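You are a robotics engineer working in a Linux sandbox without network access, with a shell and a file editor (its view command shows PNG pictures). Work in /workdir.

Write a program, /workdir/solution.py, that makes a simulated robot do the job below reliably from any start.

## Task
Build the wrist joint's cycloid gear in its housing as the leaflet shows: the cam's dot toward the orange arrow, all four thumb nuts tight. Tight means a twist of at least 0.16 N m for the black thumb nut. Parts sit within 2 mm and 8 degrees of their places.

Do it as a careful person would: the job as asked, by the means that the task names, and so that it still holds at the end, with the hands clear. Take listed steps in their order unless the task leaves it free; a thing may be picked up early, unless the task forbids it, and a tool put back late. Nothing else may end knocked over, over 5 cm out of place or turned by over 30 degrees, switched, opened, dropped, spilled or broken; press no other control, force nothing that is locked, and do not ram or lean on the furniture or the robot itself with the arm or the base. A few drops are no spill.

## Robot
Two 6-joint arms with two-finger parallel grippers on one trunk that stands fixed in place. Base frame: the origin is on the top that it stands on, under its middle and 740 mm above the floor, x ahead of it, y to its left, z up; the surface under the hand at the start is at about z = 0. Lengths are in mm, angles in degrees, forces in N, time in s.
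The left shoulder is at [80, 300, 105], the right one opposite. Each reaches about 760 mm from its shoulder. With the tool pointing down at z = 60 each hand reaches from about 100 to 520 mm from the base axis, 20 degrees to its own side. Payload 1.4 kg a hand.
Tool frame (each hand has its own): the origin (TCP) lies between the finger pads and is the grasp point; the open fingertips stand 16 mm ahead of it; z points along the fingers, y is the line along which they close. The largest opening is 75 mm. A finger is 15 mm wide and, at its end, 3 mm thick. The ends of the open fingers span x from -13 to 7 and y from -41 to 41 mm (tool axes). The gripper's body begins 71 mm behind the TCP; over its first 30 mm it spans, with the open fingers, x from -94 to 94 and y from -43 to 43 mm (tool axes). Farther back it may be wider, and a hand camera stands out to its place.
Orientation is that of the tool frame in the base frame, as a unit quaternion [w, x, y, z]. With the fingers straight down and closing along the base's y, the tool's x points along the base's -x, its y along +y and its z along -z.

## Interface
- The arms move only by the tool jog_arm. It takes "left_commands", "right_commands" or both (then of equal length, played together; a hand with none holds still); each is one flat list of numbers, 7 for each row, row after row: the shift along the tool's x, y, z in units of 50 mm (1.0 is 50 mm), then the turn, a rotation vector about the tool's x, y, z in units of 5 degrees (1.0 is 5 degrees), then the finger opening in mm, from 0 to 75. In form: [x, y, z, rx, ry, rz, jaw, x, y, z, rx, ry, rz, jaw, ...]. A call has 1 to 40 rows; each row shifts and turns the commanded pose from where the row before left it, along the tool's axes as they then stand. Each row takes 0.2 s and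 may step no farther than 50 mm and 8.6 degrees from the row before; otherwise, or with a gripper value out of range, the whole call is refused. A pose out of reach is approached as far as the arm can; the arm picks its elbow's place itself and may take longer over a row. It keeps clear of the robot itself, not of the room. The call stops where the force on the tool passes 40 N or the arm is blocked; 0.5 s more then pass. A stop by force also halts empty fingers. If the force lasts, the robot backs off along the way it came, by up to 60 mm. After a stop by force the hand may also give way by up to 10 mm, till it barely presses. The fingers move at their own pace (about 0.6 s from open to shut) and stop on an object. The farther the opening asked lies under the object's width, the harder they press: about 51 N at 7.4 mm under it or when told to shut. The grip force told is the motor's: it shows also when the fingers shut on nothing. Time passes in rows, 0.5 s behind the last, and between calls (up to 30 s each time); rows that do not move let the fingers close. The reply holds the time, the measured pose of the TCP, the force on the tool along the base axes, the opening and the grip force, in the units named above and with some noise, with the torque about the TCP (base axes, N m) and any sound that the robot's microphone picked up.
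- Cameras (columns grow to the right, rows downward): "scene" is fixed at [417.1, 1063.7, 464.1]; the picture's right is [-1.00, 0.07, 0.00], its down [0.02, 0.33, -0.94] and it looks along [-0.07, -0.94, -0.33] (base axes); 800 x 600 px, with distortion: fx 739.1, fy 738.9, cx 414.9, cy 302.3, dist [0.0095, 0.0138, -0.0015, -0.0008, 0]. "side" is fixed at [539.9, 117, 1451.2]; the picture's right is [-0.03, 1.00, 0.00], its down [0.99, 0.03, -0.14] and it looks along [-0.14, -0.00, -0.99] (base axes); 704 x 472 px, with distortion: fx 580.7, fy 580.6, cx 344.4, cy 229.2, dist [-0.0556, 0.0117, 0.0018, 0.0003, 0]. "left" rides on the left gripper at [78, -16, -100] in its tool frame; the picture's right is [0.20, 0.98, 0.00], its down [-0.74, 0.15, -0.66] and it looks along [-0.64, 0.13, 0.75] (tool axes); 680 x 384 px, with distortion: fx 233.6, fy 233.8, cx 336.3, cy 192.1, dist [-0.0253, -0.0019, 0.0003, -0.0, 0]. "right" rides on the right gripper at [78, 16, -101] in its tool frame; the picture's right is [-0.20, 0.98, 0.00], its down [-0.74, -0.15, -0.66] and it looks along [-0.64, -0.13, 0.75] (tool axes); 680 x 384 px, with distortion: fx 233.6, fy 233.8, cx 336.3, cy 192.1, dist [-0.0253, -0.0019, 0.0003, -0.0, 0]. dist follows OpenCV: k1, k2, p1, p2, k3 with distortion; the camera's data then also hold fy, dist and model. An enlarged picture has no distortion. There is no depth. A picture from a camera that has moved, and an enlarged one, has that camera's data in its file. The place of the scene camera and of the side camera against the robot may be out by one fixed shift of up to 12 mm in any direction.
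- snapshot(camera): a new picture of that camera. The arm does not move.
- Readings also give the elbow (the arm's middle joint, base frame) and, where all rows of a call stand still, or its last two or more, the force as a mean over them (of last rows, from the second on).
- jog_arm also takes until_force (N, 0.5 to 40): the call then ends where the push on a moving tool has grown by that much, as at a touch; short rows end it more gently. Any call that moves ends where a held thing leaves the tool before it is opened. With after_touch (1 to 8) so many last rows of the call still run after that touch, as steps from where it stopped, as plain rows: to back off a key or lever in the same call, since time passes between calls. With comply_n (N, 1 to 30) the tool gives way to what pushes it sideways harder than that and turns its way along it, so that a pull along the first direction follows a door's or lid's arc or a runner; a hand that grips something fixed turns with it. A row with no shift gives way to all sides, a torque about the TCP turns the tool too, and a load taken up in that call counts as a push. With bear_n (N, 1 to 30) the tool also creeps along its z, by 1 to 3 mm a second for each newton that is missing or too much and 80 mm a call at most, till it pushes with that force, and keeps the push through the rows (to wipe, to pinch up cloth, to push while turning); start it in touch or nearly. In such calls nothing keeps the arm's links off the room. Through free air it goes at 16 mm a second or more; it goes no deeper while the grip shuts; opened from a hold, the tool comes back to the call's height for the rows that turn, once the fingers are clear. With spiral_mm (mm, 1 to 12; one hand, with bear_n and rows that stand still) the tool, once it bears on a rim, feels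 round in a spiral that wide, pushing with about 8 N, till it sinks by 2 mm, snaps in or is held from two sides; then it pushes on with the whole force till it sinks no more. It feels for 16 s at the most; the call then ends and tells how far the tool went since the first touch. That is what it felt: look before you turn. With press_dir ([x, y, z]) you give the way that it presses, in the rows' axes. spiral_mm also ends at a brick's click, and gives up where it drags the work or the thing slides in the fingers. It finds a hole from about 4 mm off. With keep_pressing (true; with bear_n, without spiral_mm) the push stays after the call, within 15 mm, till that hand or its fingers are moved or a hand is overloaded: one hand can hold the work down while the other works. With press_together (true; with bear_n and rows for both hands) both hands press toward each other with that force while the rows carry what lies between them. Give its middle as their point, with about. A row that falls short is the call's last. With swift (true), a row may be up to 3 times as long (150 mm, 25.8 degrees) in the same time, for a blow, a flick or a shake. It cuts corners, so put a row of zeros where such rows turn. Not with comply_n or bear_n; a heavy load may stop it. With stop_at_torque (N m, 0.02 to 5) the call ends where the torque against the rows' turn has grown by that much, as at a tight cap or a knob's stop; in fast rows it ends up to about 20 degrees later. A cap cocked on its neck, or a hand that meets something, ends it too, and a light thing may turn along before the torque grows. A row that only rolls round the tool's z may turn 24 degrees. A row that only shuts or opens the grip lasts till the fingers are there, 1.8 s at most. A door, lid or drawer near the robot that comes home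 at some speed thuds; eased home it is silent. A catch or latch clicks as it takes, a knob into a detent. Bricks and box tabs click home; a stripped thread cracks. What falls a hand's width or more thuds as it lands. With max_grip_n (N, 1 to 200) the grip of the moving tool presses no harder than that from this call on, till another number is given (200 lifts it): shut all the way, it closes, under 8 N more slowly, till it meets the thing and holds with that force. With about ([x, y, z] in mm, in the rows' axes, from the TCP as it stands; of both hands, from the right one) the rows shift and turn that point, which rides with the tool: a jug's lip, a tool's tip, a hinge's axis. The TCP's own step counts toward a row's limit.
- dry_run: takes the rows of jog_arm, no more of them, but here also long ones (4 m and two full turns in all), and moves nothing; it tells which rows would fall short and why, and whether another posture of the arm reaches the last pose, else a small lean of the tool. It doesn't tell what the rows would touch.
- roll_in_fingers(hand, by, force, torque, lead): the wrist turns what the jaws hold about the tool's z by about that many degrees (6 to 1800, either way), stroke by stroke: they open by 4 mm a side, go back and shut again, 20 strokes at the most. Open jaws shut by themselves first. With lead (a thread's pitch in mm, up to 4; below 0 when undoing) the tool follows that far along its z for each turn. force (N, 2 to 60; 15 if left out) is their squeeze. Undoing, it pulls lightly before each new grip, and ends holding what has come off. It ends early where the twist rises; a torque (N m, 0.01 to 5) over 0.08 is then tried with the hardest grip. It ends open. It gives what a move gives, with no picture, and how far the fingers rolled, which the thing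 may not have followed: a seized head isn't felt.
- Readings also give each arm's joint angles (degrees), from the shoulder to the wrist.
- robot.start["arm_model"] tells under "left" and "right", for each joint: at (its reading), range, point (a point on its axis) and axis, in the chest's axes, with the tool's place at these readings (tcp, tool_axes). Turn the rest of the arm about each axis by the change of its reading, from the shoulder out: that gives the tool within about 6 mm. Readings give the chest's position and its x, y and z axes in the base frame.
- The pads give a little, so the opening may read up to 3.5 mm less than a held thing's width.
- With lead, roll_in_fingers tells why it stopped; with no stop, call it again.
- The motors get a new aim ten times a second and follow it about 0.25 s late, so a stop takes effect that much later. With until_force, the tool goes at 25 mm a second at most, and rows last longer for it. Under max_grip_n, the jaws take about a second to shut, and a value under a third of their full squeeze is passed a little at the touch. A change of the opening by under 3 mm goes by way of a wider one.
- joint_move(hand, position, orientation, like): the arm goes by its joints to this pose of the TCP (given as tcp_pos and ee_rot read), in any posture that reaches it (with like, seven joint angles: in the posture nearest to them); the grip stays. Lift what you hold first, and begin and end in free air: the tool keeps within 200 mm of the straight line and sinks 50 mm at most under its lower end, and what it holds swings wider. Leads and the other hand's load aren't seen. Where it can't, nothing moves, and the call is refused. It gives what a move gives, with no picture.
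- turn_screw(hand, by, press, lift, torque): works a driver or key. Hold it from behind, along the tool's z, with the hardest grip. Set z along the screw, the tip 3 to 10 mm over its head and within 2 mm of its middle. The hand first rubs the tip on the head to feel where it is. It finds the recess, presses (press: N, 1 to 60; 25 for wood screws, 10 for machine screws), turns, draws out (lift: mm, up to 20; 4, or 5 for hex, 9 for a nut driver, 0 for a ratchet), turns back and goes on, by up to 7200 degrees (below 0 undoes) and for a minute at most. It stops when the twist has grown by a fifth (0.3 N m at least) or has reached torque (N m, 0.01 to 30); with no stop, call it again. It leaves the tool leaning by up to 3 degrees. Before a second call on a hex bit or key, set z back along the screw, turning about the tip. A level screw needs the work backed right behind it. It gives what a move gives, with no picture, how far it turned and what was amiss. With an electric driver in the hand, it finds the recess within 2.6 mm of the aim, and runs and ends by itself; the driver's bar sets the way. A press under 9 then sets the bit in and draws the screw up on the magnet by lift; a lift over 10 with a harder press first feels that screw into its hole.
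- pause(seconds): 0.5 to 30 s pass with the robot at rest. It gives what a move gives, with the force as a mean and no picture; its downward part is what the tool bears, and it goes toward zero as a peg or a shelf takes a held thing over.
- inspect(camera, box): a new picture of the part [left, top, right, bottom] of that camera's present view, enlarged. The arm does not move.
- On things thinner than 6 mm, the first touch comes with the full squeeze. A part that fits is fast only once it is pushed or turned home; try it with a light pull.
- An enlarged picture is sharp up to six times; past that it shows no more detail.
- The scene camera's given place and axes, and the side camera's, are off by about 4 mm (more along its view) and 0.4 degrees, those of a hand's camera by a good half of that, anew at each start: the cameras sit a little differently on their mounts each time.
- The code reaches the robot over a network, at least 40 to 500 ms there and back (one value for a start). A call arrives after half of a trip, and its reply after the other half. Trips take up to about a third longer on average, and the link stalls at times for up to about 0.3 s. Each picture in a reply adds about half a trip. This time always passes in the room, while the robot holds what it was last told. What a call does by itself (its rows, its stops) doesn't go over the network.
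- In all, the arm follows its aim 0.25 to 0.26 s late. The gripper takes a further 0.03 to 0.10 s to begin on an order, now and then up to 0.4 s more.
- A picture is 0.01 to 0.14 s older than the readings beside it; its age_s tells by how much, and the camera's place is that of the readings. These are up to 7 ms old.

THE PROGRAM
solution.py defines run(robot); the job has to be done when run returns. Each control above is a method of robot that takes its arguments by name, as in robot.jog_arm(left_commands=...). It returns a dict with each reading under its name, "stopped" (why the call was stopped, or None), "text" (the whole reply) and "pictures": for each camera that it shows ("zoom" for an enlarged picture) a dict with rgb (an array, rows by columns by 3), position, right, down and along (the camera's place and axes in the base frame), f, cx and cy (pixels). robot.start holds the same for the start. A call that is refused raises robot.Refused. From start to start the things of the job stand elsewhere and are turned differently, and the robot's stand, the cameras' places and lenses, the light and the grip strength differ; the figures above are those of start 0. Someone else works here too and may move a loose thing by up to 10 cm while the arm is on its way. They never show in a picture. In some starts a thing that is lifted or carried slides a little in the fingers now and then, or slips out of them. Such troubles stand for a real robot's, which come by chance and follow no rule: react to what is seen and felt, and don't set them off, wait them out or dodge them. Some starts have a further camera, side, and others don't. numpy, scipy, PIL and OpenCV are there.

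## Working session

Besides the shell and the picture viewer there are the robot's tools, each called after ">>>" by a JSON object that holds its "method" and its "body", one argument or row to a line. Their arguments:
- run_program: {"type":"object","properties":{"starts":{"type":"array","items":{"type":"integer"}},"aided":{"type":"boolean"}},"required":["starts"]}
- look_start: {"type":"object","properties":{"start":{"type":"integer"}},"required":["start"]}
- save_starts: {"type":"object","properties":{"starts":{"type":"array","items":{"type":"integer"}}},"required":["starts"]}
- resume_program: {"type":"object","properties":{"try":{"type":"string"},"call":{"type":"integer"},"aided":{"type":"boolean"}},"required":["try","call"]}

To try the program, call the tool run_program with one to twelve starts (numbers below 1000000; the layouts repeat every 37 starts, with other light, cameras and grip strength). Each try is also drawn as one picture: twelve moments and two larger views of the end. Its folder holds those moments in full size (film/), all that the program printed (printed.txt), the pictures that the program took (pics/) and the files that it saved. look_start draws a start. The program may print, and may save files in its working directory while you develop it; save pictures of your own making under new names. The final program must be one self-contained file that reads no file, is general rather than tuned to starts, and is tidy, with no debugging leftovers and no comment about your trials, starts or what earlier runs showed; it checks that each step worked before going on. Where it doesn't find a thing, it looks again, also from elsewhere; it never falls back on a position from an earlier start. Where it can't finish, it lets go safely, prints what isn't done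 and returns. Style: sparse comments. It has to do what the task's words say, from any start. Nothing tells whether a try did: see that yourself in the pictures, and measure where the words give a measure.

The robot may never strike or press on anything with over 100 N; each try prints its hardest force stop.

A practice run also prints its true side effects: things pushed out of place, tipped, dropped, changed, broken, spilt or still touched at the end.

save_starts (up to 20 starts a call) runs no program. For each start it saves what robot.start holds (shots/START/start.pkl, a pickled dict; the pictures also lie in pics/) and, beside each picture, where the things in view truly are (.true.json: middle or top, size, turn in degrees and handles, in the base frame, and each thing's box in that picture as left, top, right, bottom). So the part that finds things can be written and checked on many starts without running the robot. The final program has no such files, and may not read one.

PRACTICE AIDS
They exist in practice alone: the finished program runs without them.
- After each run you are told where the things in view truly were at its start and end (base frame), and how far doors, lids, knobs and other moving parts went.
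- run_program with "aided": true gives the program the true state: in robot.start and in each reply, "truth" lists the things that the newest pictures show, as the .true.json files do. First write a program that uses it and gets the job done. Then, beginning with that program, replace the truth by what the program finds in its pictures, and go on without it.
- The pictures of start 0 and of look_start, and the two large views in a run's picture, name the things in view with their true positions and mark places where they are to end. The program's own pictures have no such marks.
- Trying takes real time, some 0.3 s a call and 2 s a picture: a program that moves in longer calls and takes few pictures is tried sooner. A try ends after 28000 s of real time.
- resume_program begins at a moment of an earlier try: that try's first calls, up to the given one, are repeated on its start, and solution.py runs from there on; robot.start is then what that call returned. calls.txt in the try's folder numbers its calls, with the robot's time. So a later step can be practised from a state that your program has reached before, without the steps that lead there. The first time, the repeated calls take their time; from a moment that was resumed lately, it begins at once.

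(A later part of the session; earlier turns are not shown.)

View /workdir/v/side1.png

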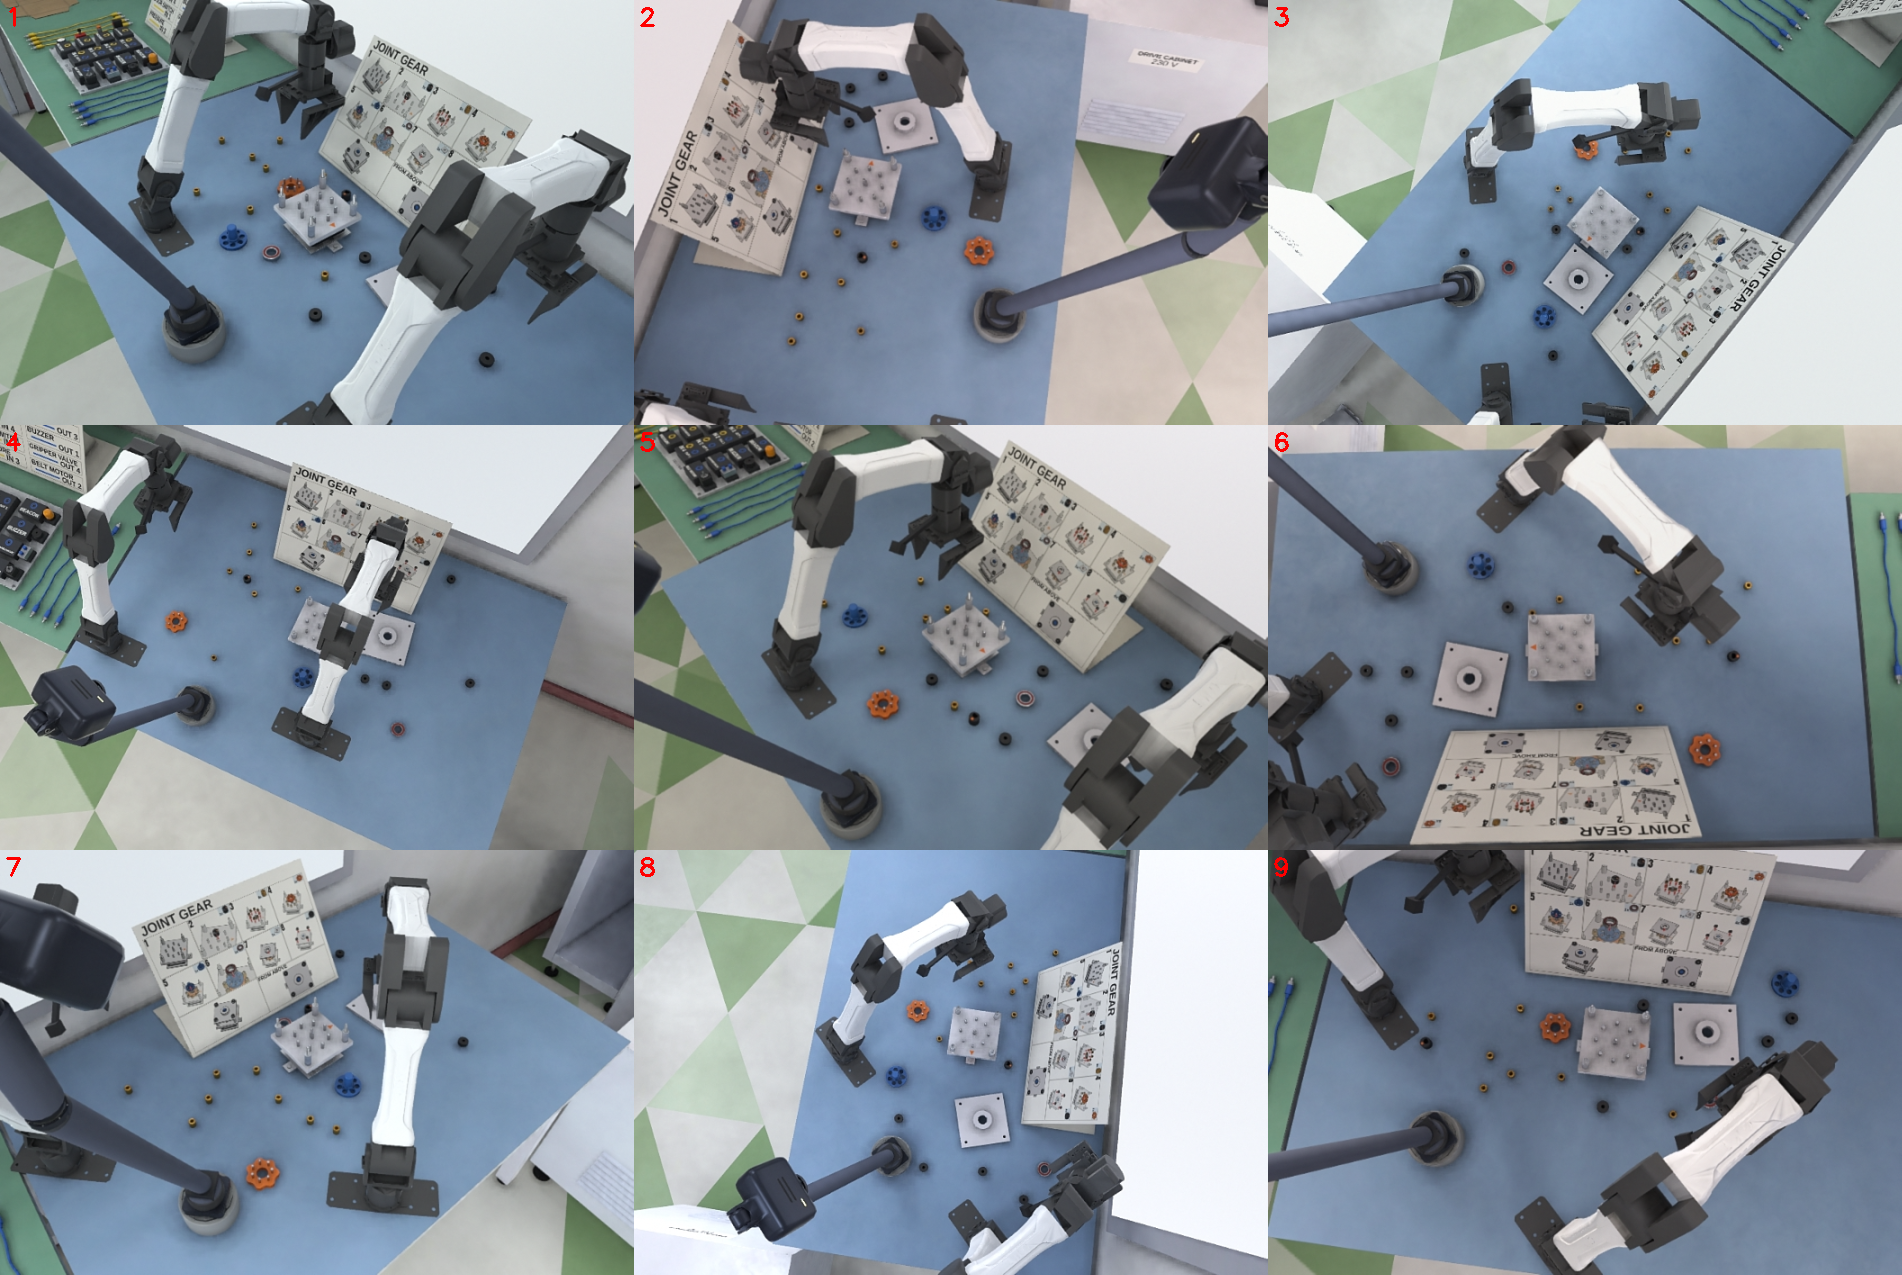

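View /workdir/v/scene1.png

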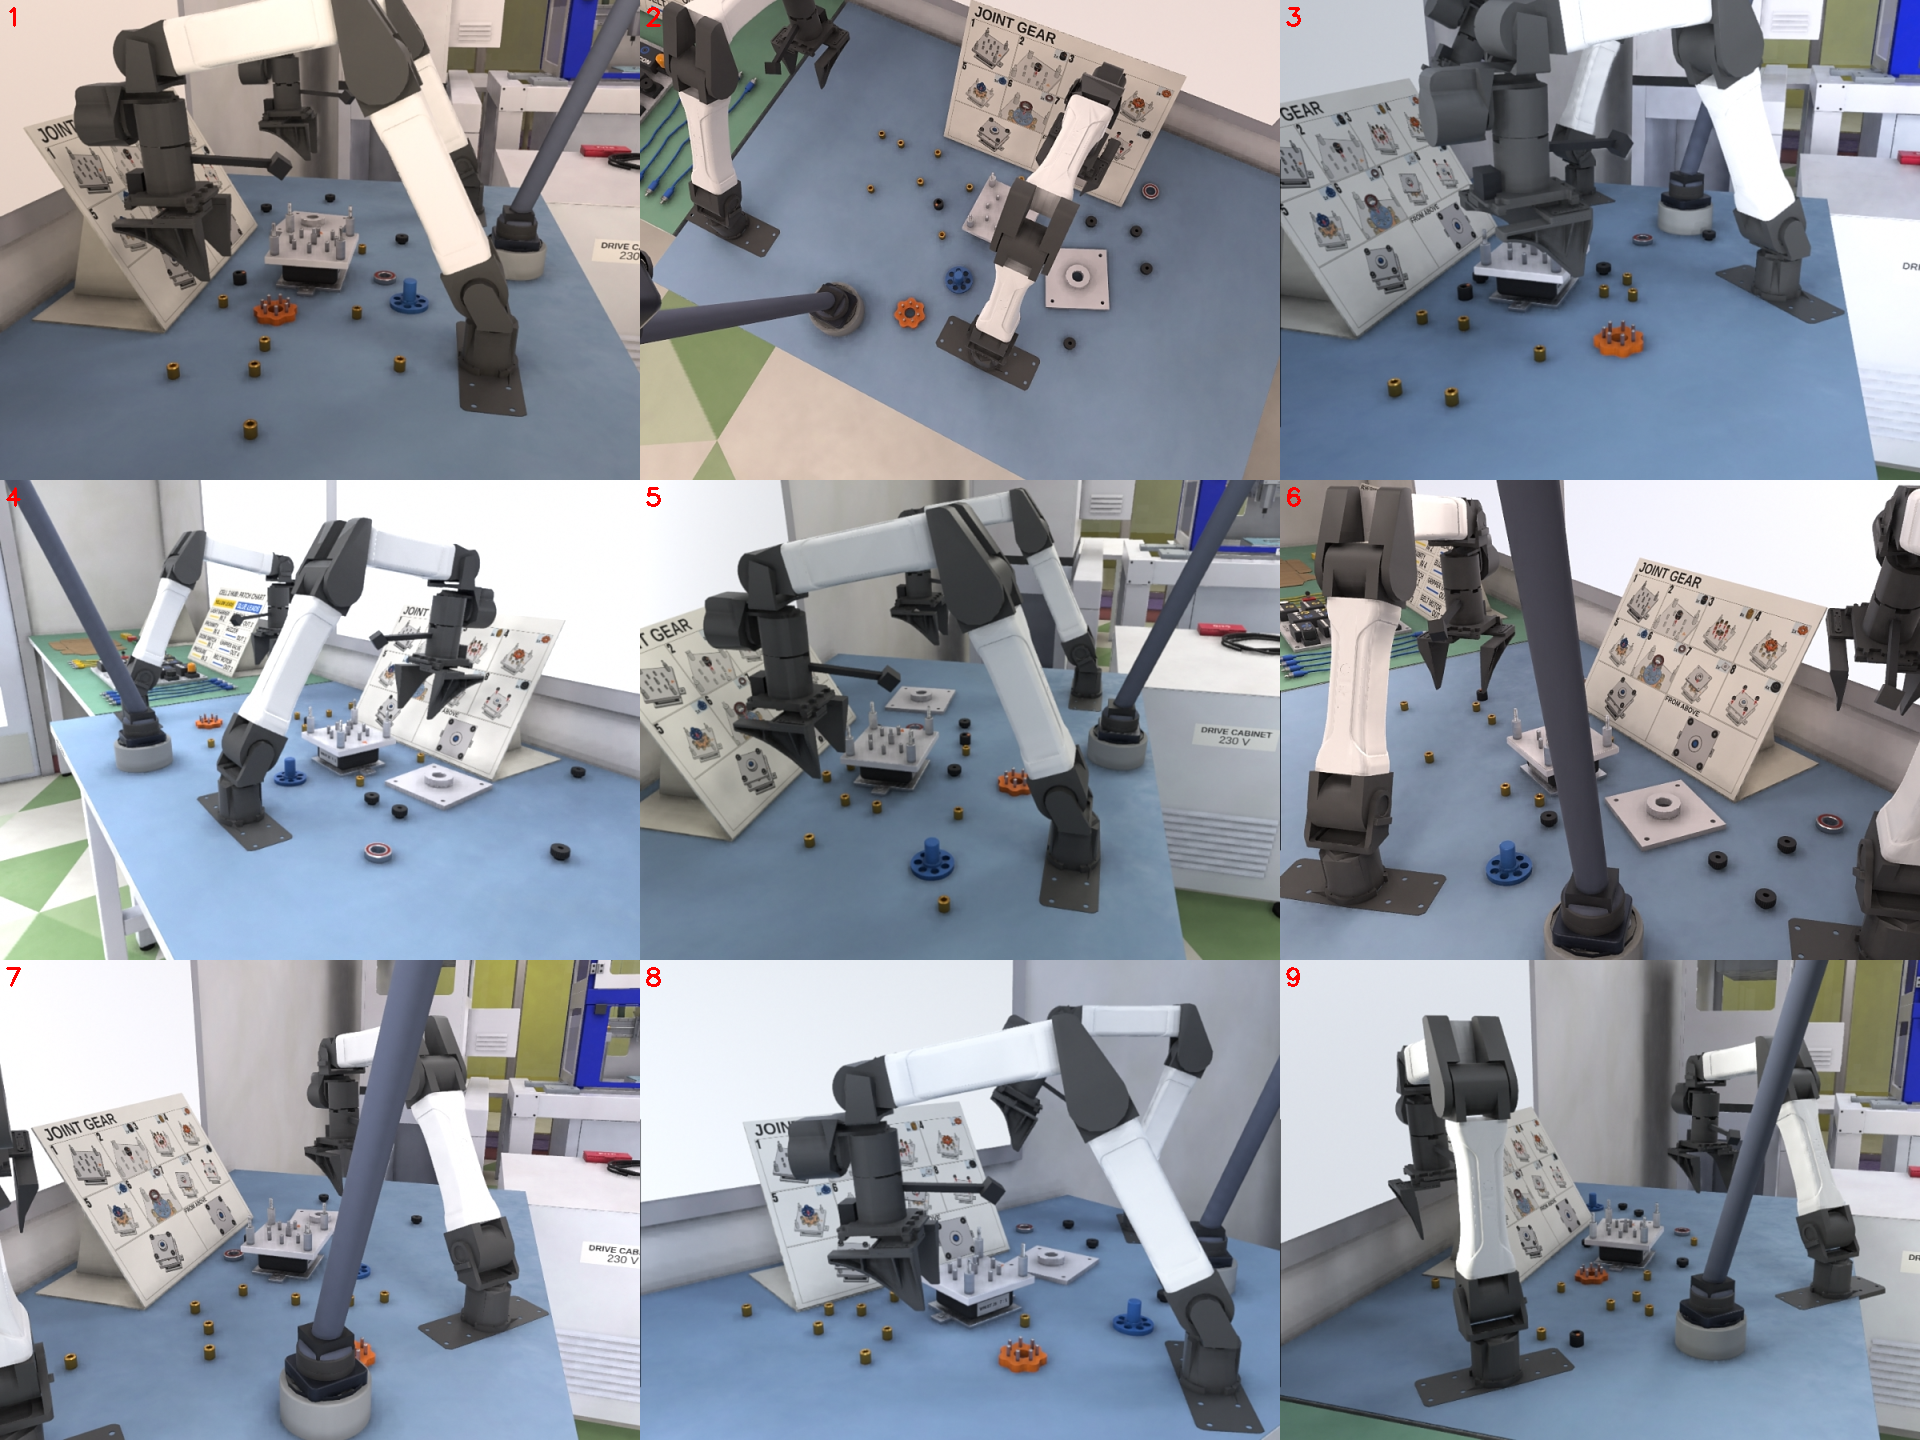

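```bash
cd /workdir; cat > solution.py <<'E'
import numpy as np, time
def run(robot):
    print(type(robot), [a for a in dir(robot) if not a.startswith('_')])
    t=time.time()
    for box in ([590,100,800,250],[480,130,690,280],[410,90,700,330],[320,170,440,260]):
        pass
    for cam,box in (('scene',[440,90,700,285]),('scene',[380,210,640,405]),('scene',[440,90,570,190]),('scene',[550,110,680,210]),('scene',[410,160,540,260]),('scene',[510,180,640,280]),('scene',[270,260,430,380]),('side',[270,195,390,300]),('side',[170,230,290,330]),('side',[190,120,290,190]),('side',[440,320,530,390]),('side',[90,340,180,410]),('side',[470,220,560,290])):
        r=robot.inspect(camera=cam,box=box)
        print(r['text'], {k:(v if k!='rgb' else v.shape) for k,v in r['pictures']['zoom'].items()}, time.time()-t)
    r=robot.snapshot(camera='left'); print(r['text'],list(r), list(r['pictures']))
    r=robot.jog_arm(left_commands=[0,0,-0.5,0,0,0,40]); print(r['text'],list(r), list(r['pictures']))
    r=robot.dry_run(left_commands=[0,0,-0.5,0,0,0,40,8,0,0,0,0,0,40]); print(r['text'],list(r))
    r=robot.pause(seconds=1); print(r['text'],list(r))
E
```

```text
(no output)
```

>>> {"method": "run_program", "body": {
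  "starts": [6],
  "aided": true
}}

```text
start 6: the program ran to its end; ended at 4 s after 17 calls; force stops 0; side effects: none; picture: runs/003_start6/film.png
truly, at the start (base frame, mm): eccentric cam middle [608.0, 352.0, 9.0], turned 40.0 degrees; bronze roller middle [264.0, 134.0, 8.0], turned 16.0 degrees; bronze roller middle [460.0, 69.0, 8.0], turned 151.0 degrees; bronze roller middle [544.0, 149.0, 8.0], turned -145.0 degrees; bronze roller middle [533.0, 478.0, 8.0], turned -173.0 degrees; bronze roller middle [354.0, 345.0, 8.0], turned 45.0 degrees; bronze roller middle [283.0, 192.0, 8.0], turned 176.0 degrees; bronze roller middle [553.0, 342.0, 8.0], turned -30.0 degrees; bronze roller middle [506.0, 294.0, 8.0], turned 34.0 degrees; cycloid disc middle [689.0, 179.0, 12.0], turned 44.0 degrees; output flange middle [117.0, 131.0, 20.0], turned -50.0 degrees; ball bearing middle [281.0, -268.0, 5.0], turned 63.0 degrees; gear cover middle [270.0, -43.0, 11.0], turned -147.0 degrees; black thumb nut middle [170.0, -121.0, 8.0], turned 149.0 degrees; black thumb nut middle [111.0, -176.0, 8.0], turned 81.0 degrees; black thumb nut middle [220.0, 109.0, 8.0], turned -113.0 degrees
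truly, at the end (base frame, mm): eccentric cam middle [608.0, 352.0, 9.0], turned 40.0 degrees; bronze roller middle [264.0, 134.0, 8.0], turned 16.0 degrees; bronze roller middle [460.0, 69.0, 8.0], turned 151.0 degrees; bronze roller middle [544.0, 149.0, 8.0], turned -145.0 degrees; bronze roller middle [533.0, 478.0, 8.0], turned -173.0 degrees; bronze roller middle [354.0, 345.0, 8.0], turned 45.0 degrees; bronze roller middle [283.0, 192.0, 8.0], turned 176.0 degrees; bronze roller middle [553.0, 342.0, 8.0], turned -30.0 degrees; bronze roller middle [506.0, 294.0, 8.0], turned 34.0 degrees; cycloid disc middle [689.0, 179.0, 12.0], turned 44.0 degrees; output flange middle [117.0, 131.0, 20.0], turned -50.0 degrees; ball bearing middle [281.0, -268.0, 5.0], turned 63.0 degrees; gear cover middle [270.0, -43.0, 11.0], turned -147.0 degrees; black thumb nut middle [170.0, -121.0, 8.0], turned 149.0 degrees; black thumb nut middle [111.0, -176.0, 8.0], turned 81.0 degrees; black thumb nut middle [220.0, 109.0, 8.0], turned -113.0 degrees
: [198.5, 299.7, 340.2]
left hand out of reach, approached as far as the arm can: row 1 (row 1: joint 4 at its end (1 is at the shoulder); short by 5.0 mm and 0.0 degrees)
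right_tcp_pos: [309.1, -296.8, 181.0]
right_ee_rot: [0.248, -0.001, 0.969, 0.003]
right_force: [0.3, -0.2, 0.7]
right_torque: [0.0, -0.02, 0.0]
right_grip_width: 74.8
right_gripper_force: 0.0
right_joint angles: [0.6, -20.5, 0.0, 110.4, 61.4, 89.9, 0.5]
right_elbow: [-14.2, -302.3, 352.1]
left joints allow a turn about the tool's z of: [120.0, -120.0]
chest position: [-0.2, -0.1, 105.0]
chest axes: [[1.0, 0.0, 0.0], [0.0, 1.0, 0.0], [0.0, 0.0, 1.0]] ['stopped', 'text', 'time', 'left_tcp_pos', 'left_ee_rot', 'left_force', 'left_torque', 'left_grip_width', 'left_gripper_force', 'left_joint angles', 'left_elbow', 'left hand out of reach, approached as far as the arm can', 'right_tcp_pos', 'right_ee_rot', 'right_force', 'right_torque', 'right_grip_width', 'right_gripper_force', 'right_joint angles', 'right_elbow', "left joints allow a turn about the tool's z of", 'chest position', 'chest axes', 'truth', 'pictures'] []
left hand would fall short: row 1, 2 (row 1: joint 4 at its end (1 is at the shoulder); short by 24.0 mm and 0.0 degrees; no clear posture reaches the last pose from here) ['stopped', 'text', 'left hand would fall short', 'truth', 'pictures']
time: 4.2
left_tcp_pos: [397.2, 296.4, 147.0]
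left_ee_rot: [-0.011, 0.001, 1.0, -0.002]
left_force: [-1.2, -0.3, 0.2]
left_mean force: [-0.73, 0.06, -0.45]
left_torque: [0.0, -0.01, 0.0]
left_grip_width: 40.0
left_gripper_force: 0.0
left_joint angles: [0.5, 26.6, 0.0, 66.8, 87.8, 89.8, 0.4]
left_elbow: [198.5, 299.7, 340.2]
right_tcp_pos: [309.1, -296.8, 181.0]
right_ee_rot: [0.248, -0.001, 0.969, 0.003]
right_force: [-0.7, -0.3, 0.6]
right_mean force: [-0.04, 0.04, -0.02]
right_torque: [-0.01, 0.0, 0.03]
right_grip_width: 74.8
right_gripper_force: 0.0
right_joint angles: [0.6, -20.5, 0.0, 110.4, 61.4, 89.9, 0.5]
right_elbow: [-14.2, -302.3, 352.1]
chest position: [-0.2, -0.1, 105.0]
chest axes: [[1.0, 0.0, 0.0], [0.0, 1.0, 0.0], [0.0, 0.0, 1.0]] ['stopped', 'text', 'time', 'left_tcp_pos', 'left_ee_rot', 'left_force', 'left_mean force', 'left_torque', 'left_grip_width', 'left_gripper_force', 'left_joint angles', 'left_elbow', 'right_tcp_pos', 'right_ee_rot', 'right_force', 'right_mean force', 'right_torque', 'right_grip_width', 'right_gripper_force', 'right_joint angles', 'right_elbow', 'chest position', 'chest axes', 'truth', 'pictures']
```

```bash
cd /workdir; ls runs/*/ runs/*/pics runs/*/film; cat runs/003_start6/calls.txt; head -c 3000 runs/003_start6/printed.txt
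```

```text
runs/003_start6/:
calls.txt
film
film.png
pics
printed.txt
solution.py

runs/003_start6/film:
00_0s.png
01_0s.png
02_0s.png
03_0s.png
04_0s.png
05_0s.png
06_4s.png
07_4s.png
08_4s.png
09_4s.png
10_4s.png
11_4s.png

runs/003_start6/pics:
000_left.json
000_left.png
000_right.json
000_right.png
000_scene.json
000_scene.png
000_side.json
000_side.png
001_zoom.json
001_zoom.png
002_zoom.json
002_zoom.png
003_zoom.json
003_zoom.png
004_zoom.json
004_zoom.png
005_zoom.json
005_zoom.png
006_zoom.json
006_zoom.png
007_zoom.json
007_zoom.png
008_zoom.json
008_zoom.png
009_zoom.json
009_zoom.png
010_zoom.json
010_zoom.png
011_zoom.json
011_zoom.png
012_zoom.json
012_zoom.png
013_zoom.json
013_zoom.png
014_left.json
014_left.png
1 0.1 s inspect
2 0.2 s inspect
3 0.3 s inspect
4 0.4 s inspect
5 0.5 s inspect
6 0.6 s inspect
7 0.7 s inspect
8 0.7 s inspect
9 0.8 s inspect
10 0.9 s inspect
11 1.0 s inspect
12 1.1 s inspect
13 1.2 s inspect
14 1.3 s snapshot
15 2.6 s jog_arm
16 2.7 s dry_run
17 4.2 s pause
<class '__main__.Robot'> ['Refused', 'start']
3.08 times; it has an f, cx and cy of its own {'position': array([-454.2, -105.5,  508.3]), 'right': array([ 0.1755, -0.9845,  0.    ]), 'down': array([-0.4351, -0.0775, -0.8971]), 'along': array([ 0.8831,  0.1574, -0.4419]), 'f': 2403.8, 'cx': -77.4, 'cy': 653.4, 'age_s': 0.043, 'rgb': (602, 800, 3)} 1.067756175994873
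3.08 times; it has an f, cx and cy of its own {'position': array([-454.2, -105.5,  508.3]), 'right': array([ 0.1755, -0.9845,  0.    ]), 'down': array([-0.4351, -0.0775, -0.8971]), 'along': array([ 0.8831,  0.1574, -0.4419]), 'f': 2401.5, 'cx': 107.3, 'cy': 284.5, 'age_s': 0.043, 'rgb': (602, 800, 3)} 2.003528118133545
6.03 times; it has an f, cx and cy of its own {'position': array([-454.2, -105.5,  508.3]), 'right': array([ 0.1755, -0.9845,  0.    ]), 'down': array([-0.4351, -0.0775, -0.8971]), 'along': array([ 0.8831,  0.1574, -0.4419]), 'f': 4709.2, 'cx': -143.5, 'cy': 1278.3, 'age_s': 0.033, 'rgb': (602, 800, 3)} 2.8692965507507324
6.02 times; it has an f, cx and cy of its own {'position': array([-454.2, -105.5,  508.3]), 'right': array([ 0.1755, -0.9845,  0.    ]), 'down': array([-0.4351, -0.0775, -0.8971]), 'along': array([ 0.8831,  0.1574, -0.4419]), 'f': 4701.4, 'cx': -804.0, 'cy': 1155.9, 'age_s': 0.024, 'rgb': (602, 800, 3)} 3.7657623291015625
6.02 times; it has an f, cx and cy of its own {'position': array([-454.2, -105.5,  508.3]), 'right': array([ 0.1755, -0.9845,  0.    ]), 'down': array([-0.4351, -0.0775, -0.8971]), 'along': array([ 0.8831,  0.1574, -0.4419]), 'f': 4701.4, 'cx': 38.0, 'cy': 856.1, 'age_s': 0.024, 'rgb': (602, 800, 3)} 4.711972713470459
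6.02 times; it has an f, cx and cy of its own {'position': array([-454.2, -105.5,  508.3]), 'right': array([ 0.1755, -0.9845,  0.    ]), 'down': array([-0.4351, -0.0775, -0.8971]), 'along': array([ 0.8831,  0.1574, -0.4419]), 'f': 4697.5, 'cx': -563.4, 'cy': 735.1, 'age_s': 0.038, 'rgb': (602, 800, 3)} 5.54471492767334
5.00 times; it has an f, cx and cy of its own {'position': array([-454.2, -105.5,  508.3]), 'right': array([ 0.1755, -0.9845,  0.    ]), 'down': array([-0.4351, -0.0775, -0.8971]), 'along': array([ 0.8831,  0.1574, -0.4419]), 'f': 3905.4, 'cx': 724.3, 'cy': 211.9, 'age_s': 0.038, 'rgb': (602, 800, 3)} 6.556697607040405
4.50 times; it has an f, cx and cy of its own {'position': array([ 461.2,   55.1, 1088. ]), 'right': array([0.7145, 0.6997, 0.    ]), 'down': array([ 0.6922, -0.7068, -0.1459]), 'along': array([-0.1021,  0.1043, -0.9893]), 'f': 2729.0, 'cx': 416.9, 'cy': 154.2, 'age_s': 0.022, 'rgb': (474, 704, 3)} 7.367079496383667
4.71 times; it has an f, cx and cy of its own {'position': array([ 461.2,   55.1, 1088. ]), 'right': array([0.7145, 0.6997, 0.    ]), 'down': array([ 0.6922, -0.7068, -0.1459]), 'along': array([-0.1021,  0.1043, -0.9893]), 'f': 2854.6, 'cx': 893.1, 'cy': -3.3, 'age_s': 0.032, 'rgb': (474, 704, 3)} 8.228576183319092
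6.69 times; it has an f, cx and cy of its own {'position': array([ 
```

View /workdir/runs/003_start6/pics/003_zoom.png

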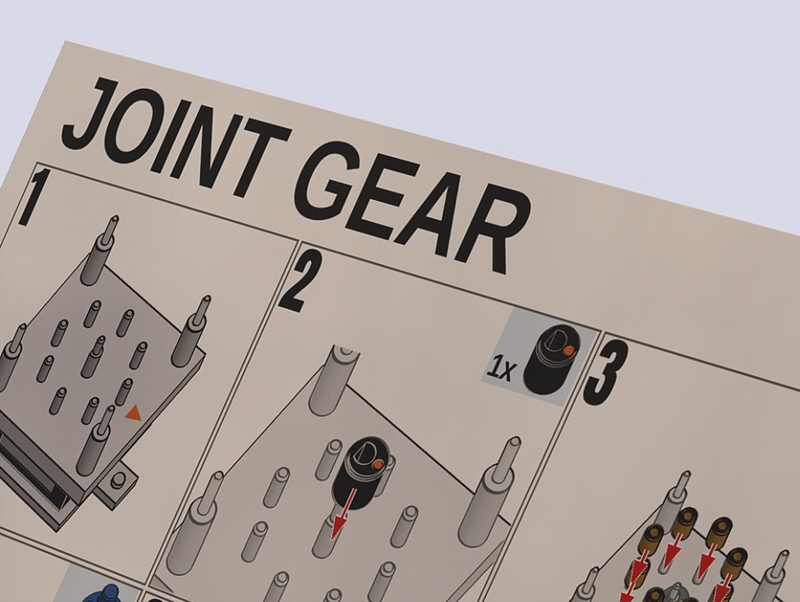

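View /workdir/runs/003_start6/pics/004_zoom.png

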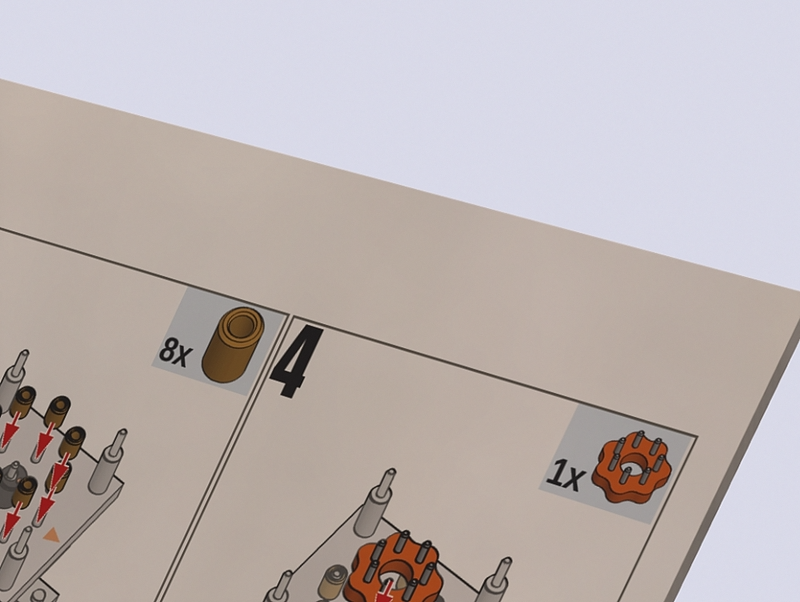

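View /workdir/runs/003_start6/pics/005_zoom.png

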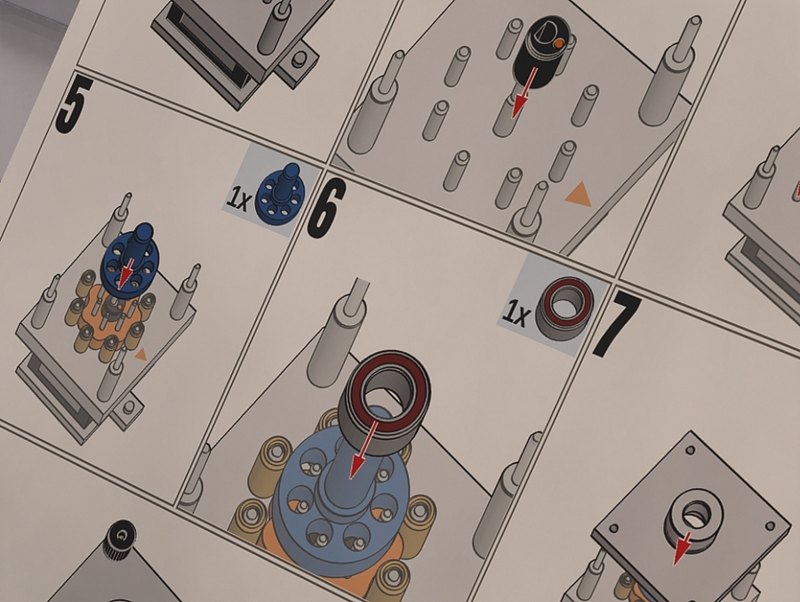

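View /workdir/runs/003_start6/pics/006_zoom.png

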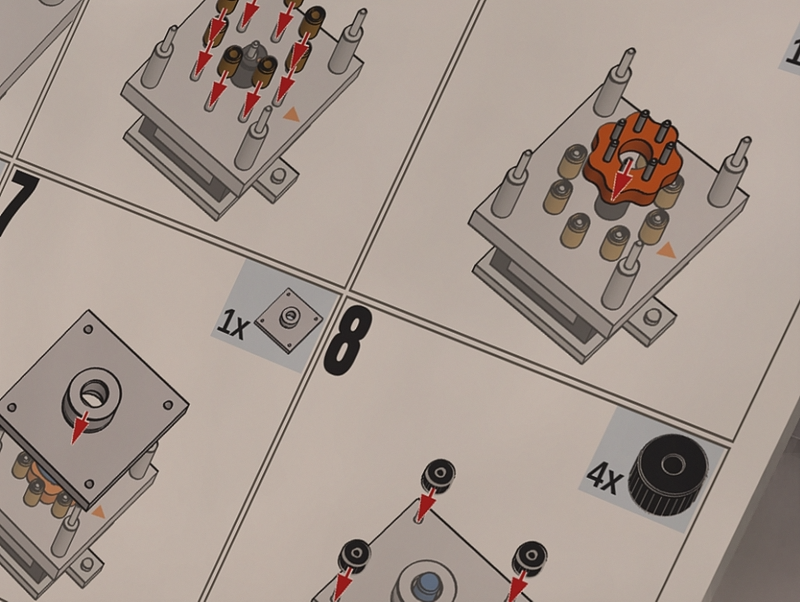

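View /workdir/runs/003_start6/pics/008_zoom.png

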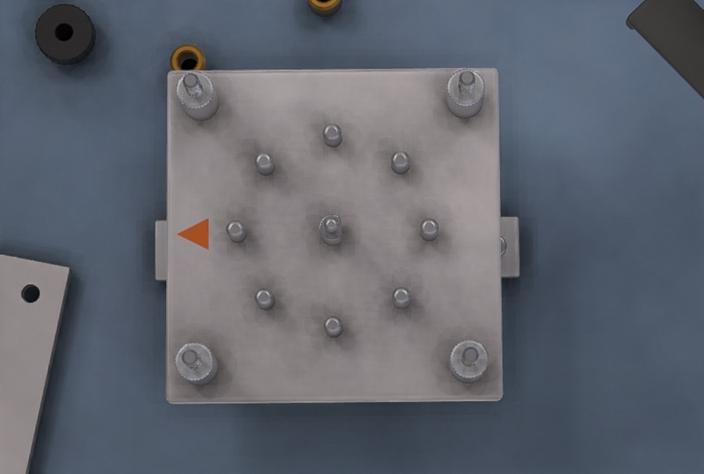

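View /workdir/runs/003_start6/pics/002_zoom.png

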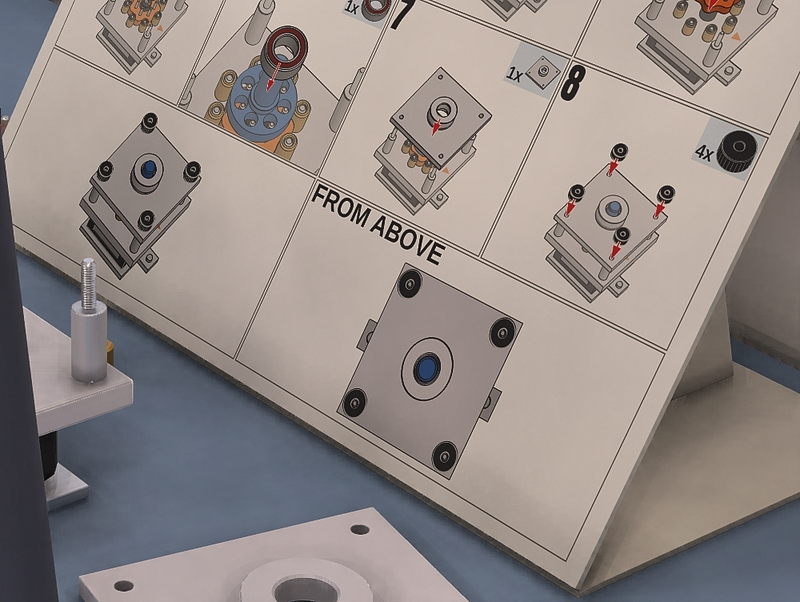

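```bash
cd /workdir; cat > mont.py <<'E'
import sys,cv2,numpy as np
# mont.py out cols scale files...
out,cols,sc=sys.argv[1],int(sys.argv[2]),float(sys.argv[3])
ims=[]
for f in sys.argv[4:]:
    im=cv2.imread(f)
    im=cv2.resize(im,None,fx=sc,fy=sc,interpolation=cv2.INTER_AREA if sc<1 else cv2.INTER_CUBIC)
    cv2.putText(im,f.split('/')[-1][:-4],(3,14),0,0.5,(0,255,255),1)
    ims.append(im)
H=max(i.shape[0] for i in ims);W=max(i.shape[1] for i in ims)
ims=[cv2.copyMakeBorder(i,0,H-i.shape[0],0,W-i.shape[1],0) for i in ims]
while len(ims)%cols: ims.append(ims[0]*0)
cv2.imwrite(out,np.vstack([np.hstack(ims[i:i+cols]) for i in range(0,len(ims),cols)]))
E
P=runs/003_start6/pics; python3 mont.py v/a.png 3 0.85 $P/007_zoom.png $P/009_zoom.png $P/010_zoom.png $P/011_zoom.png $P/012_zoom.png $P/013_zoom.png
```

```text
(no output)
```

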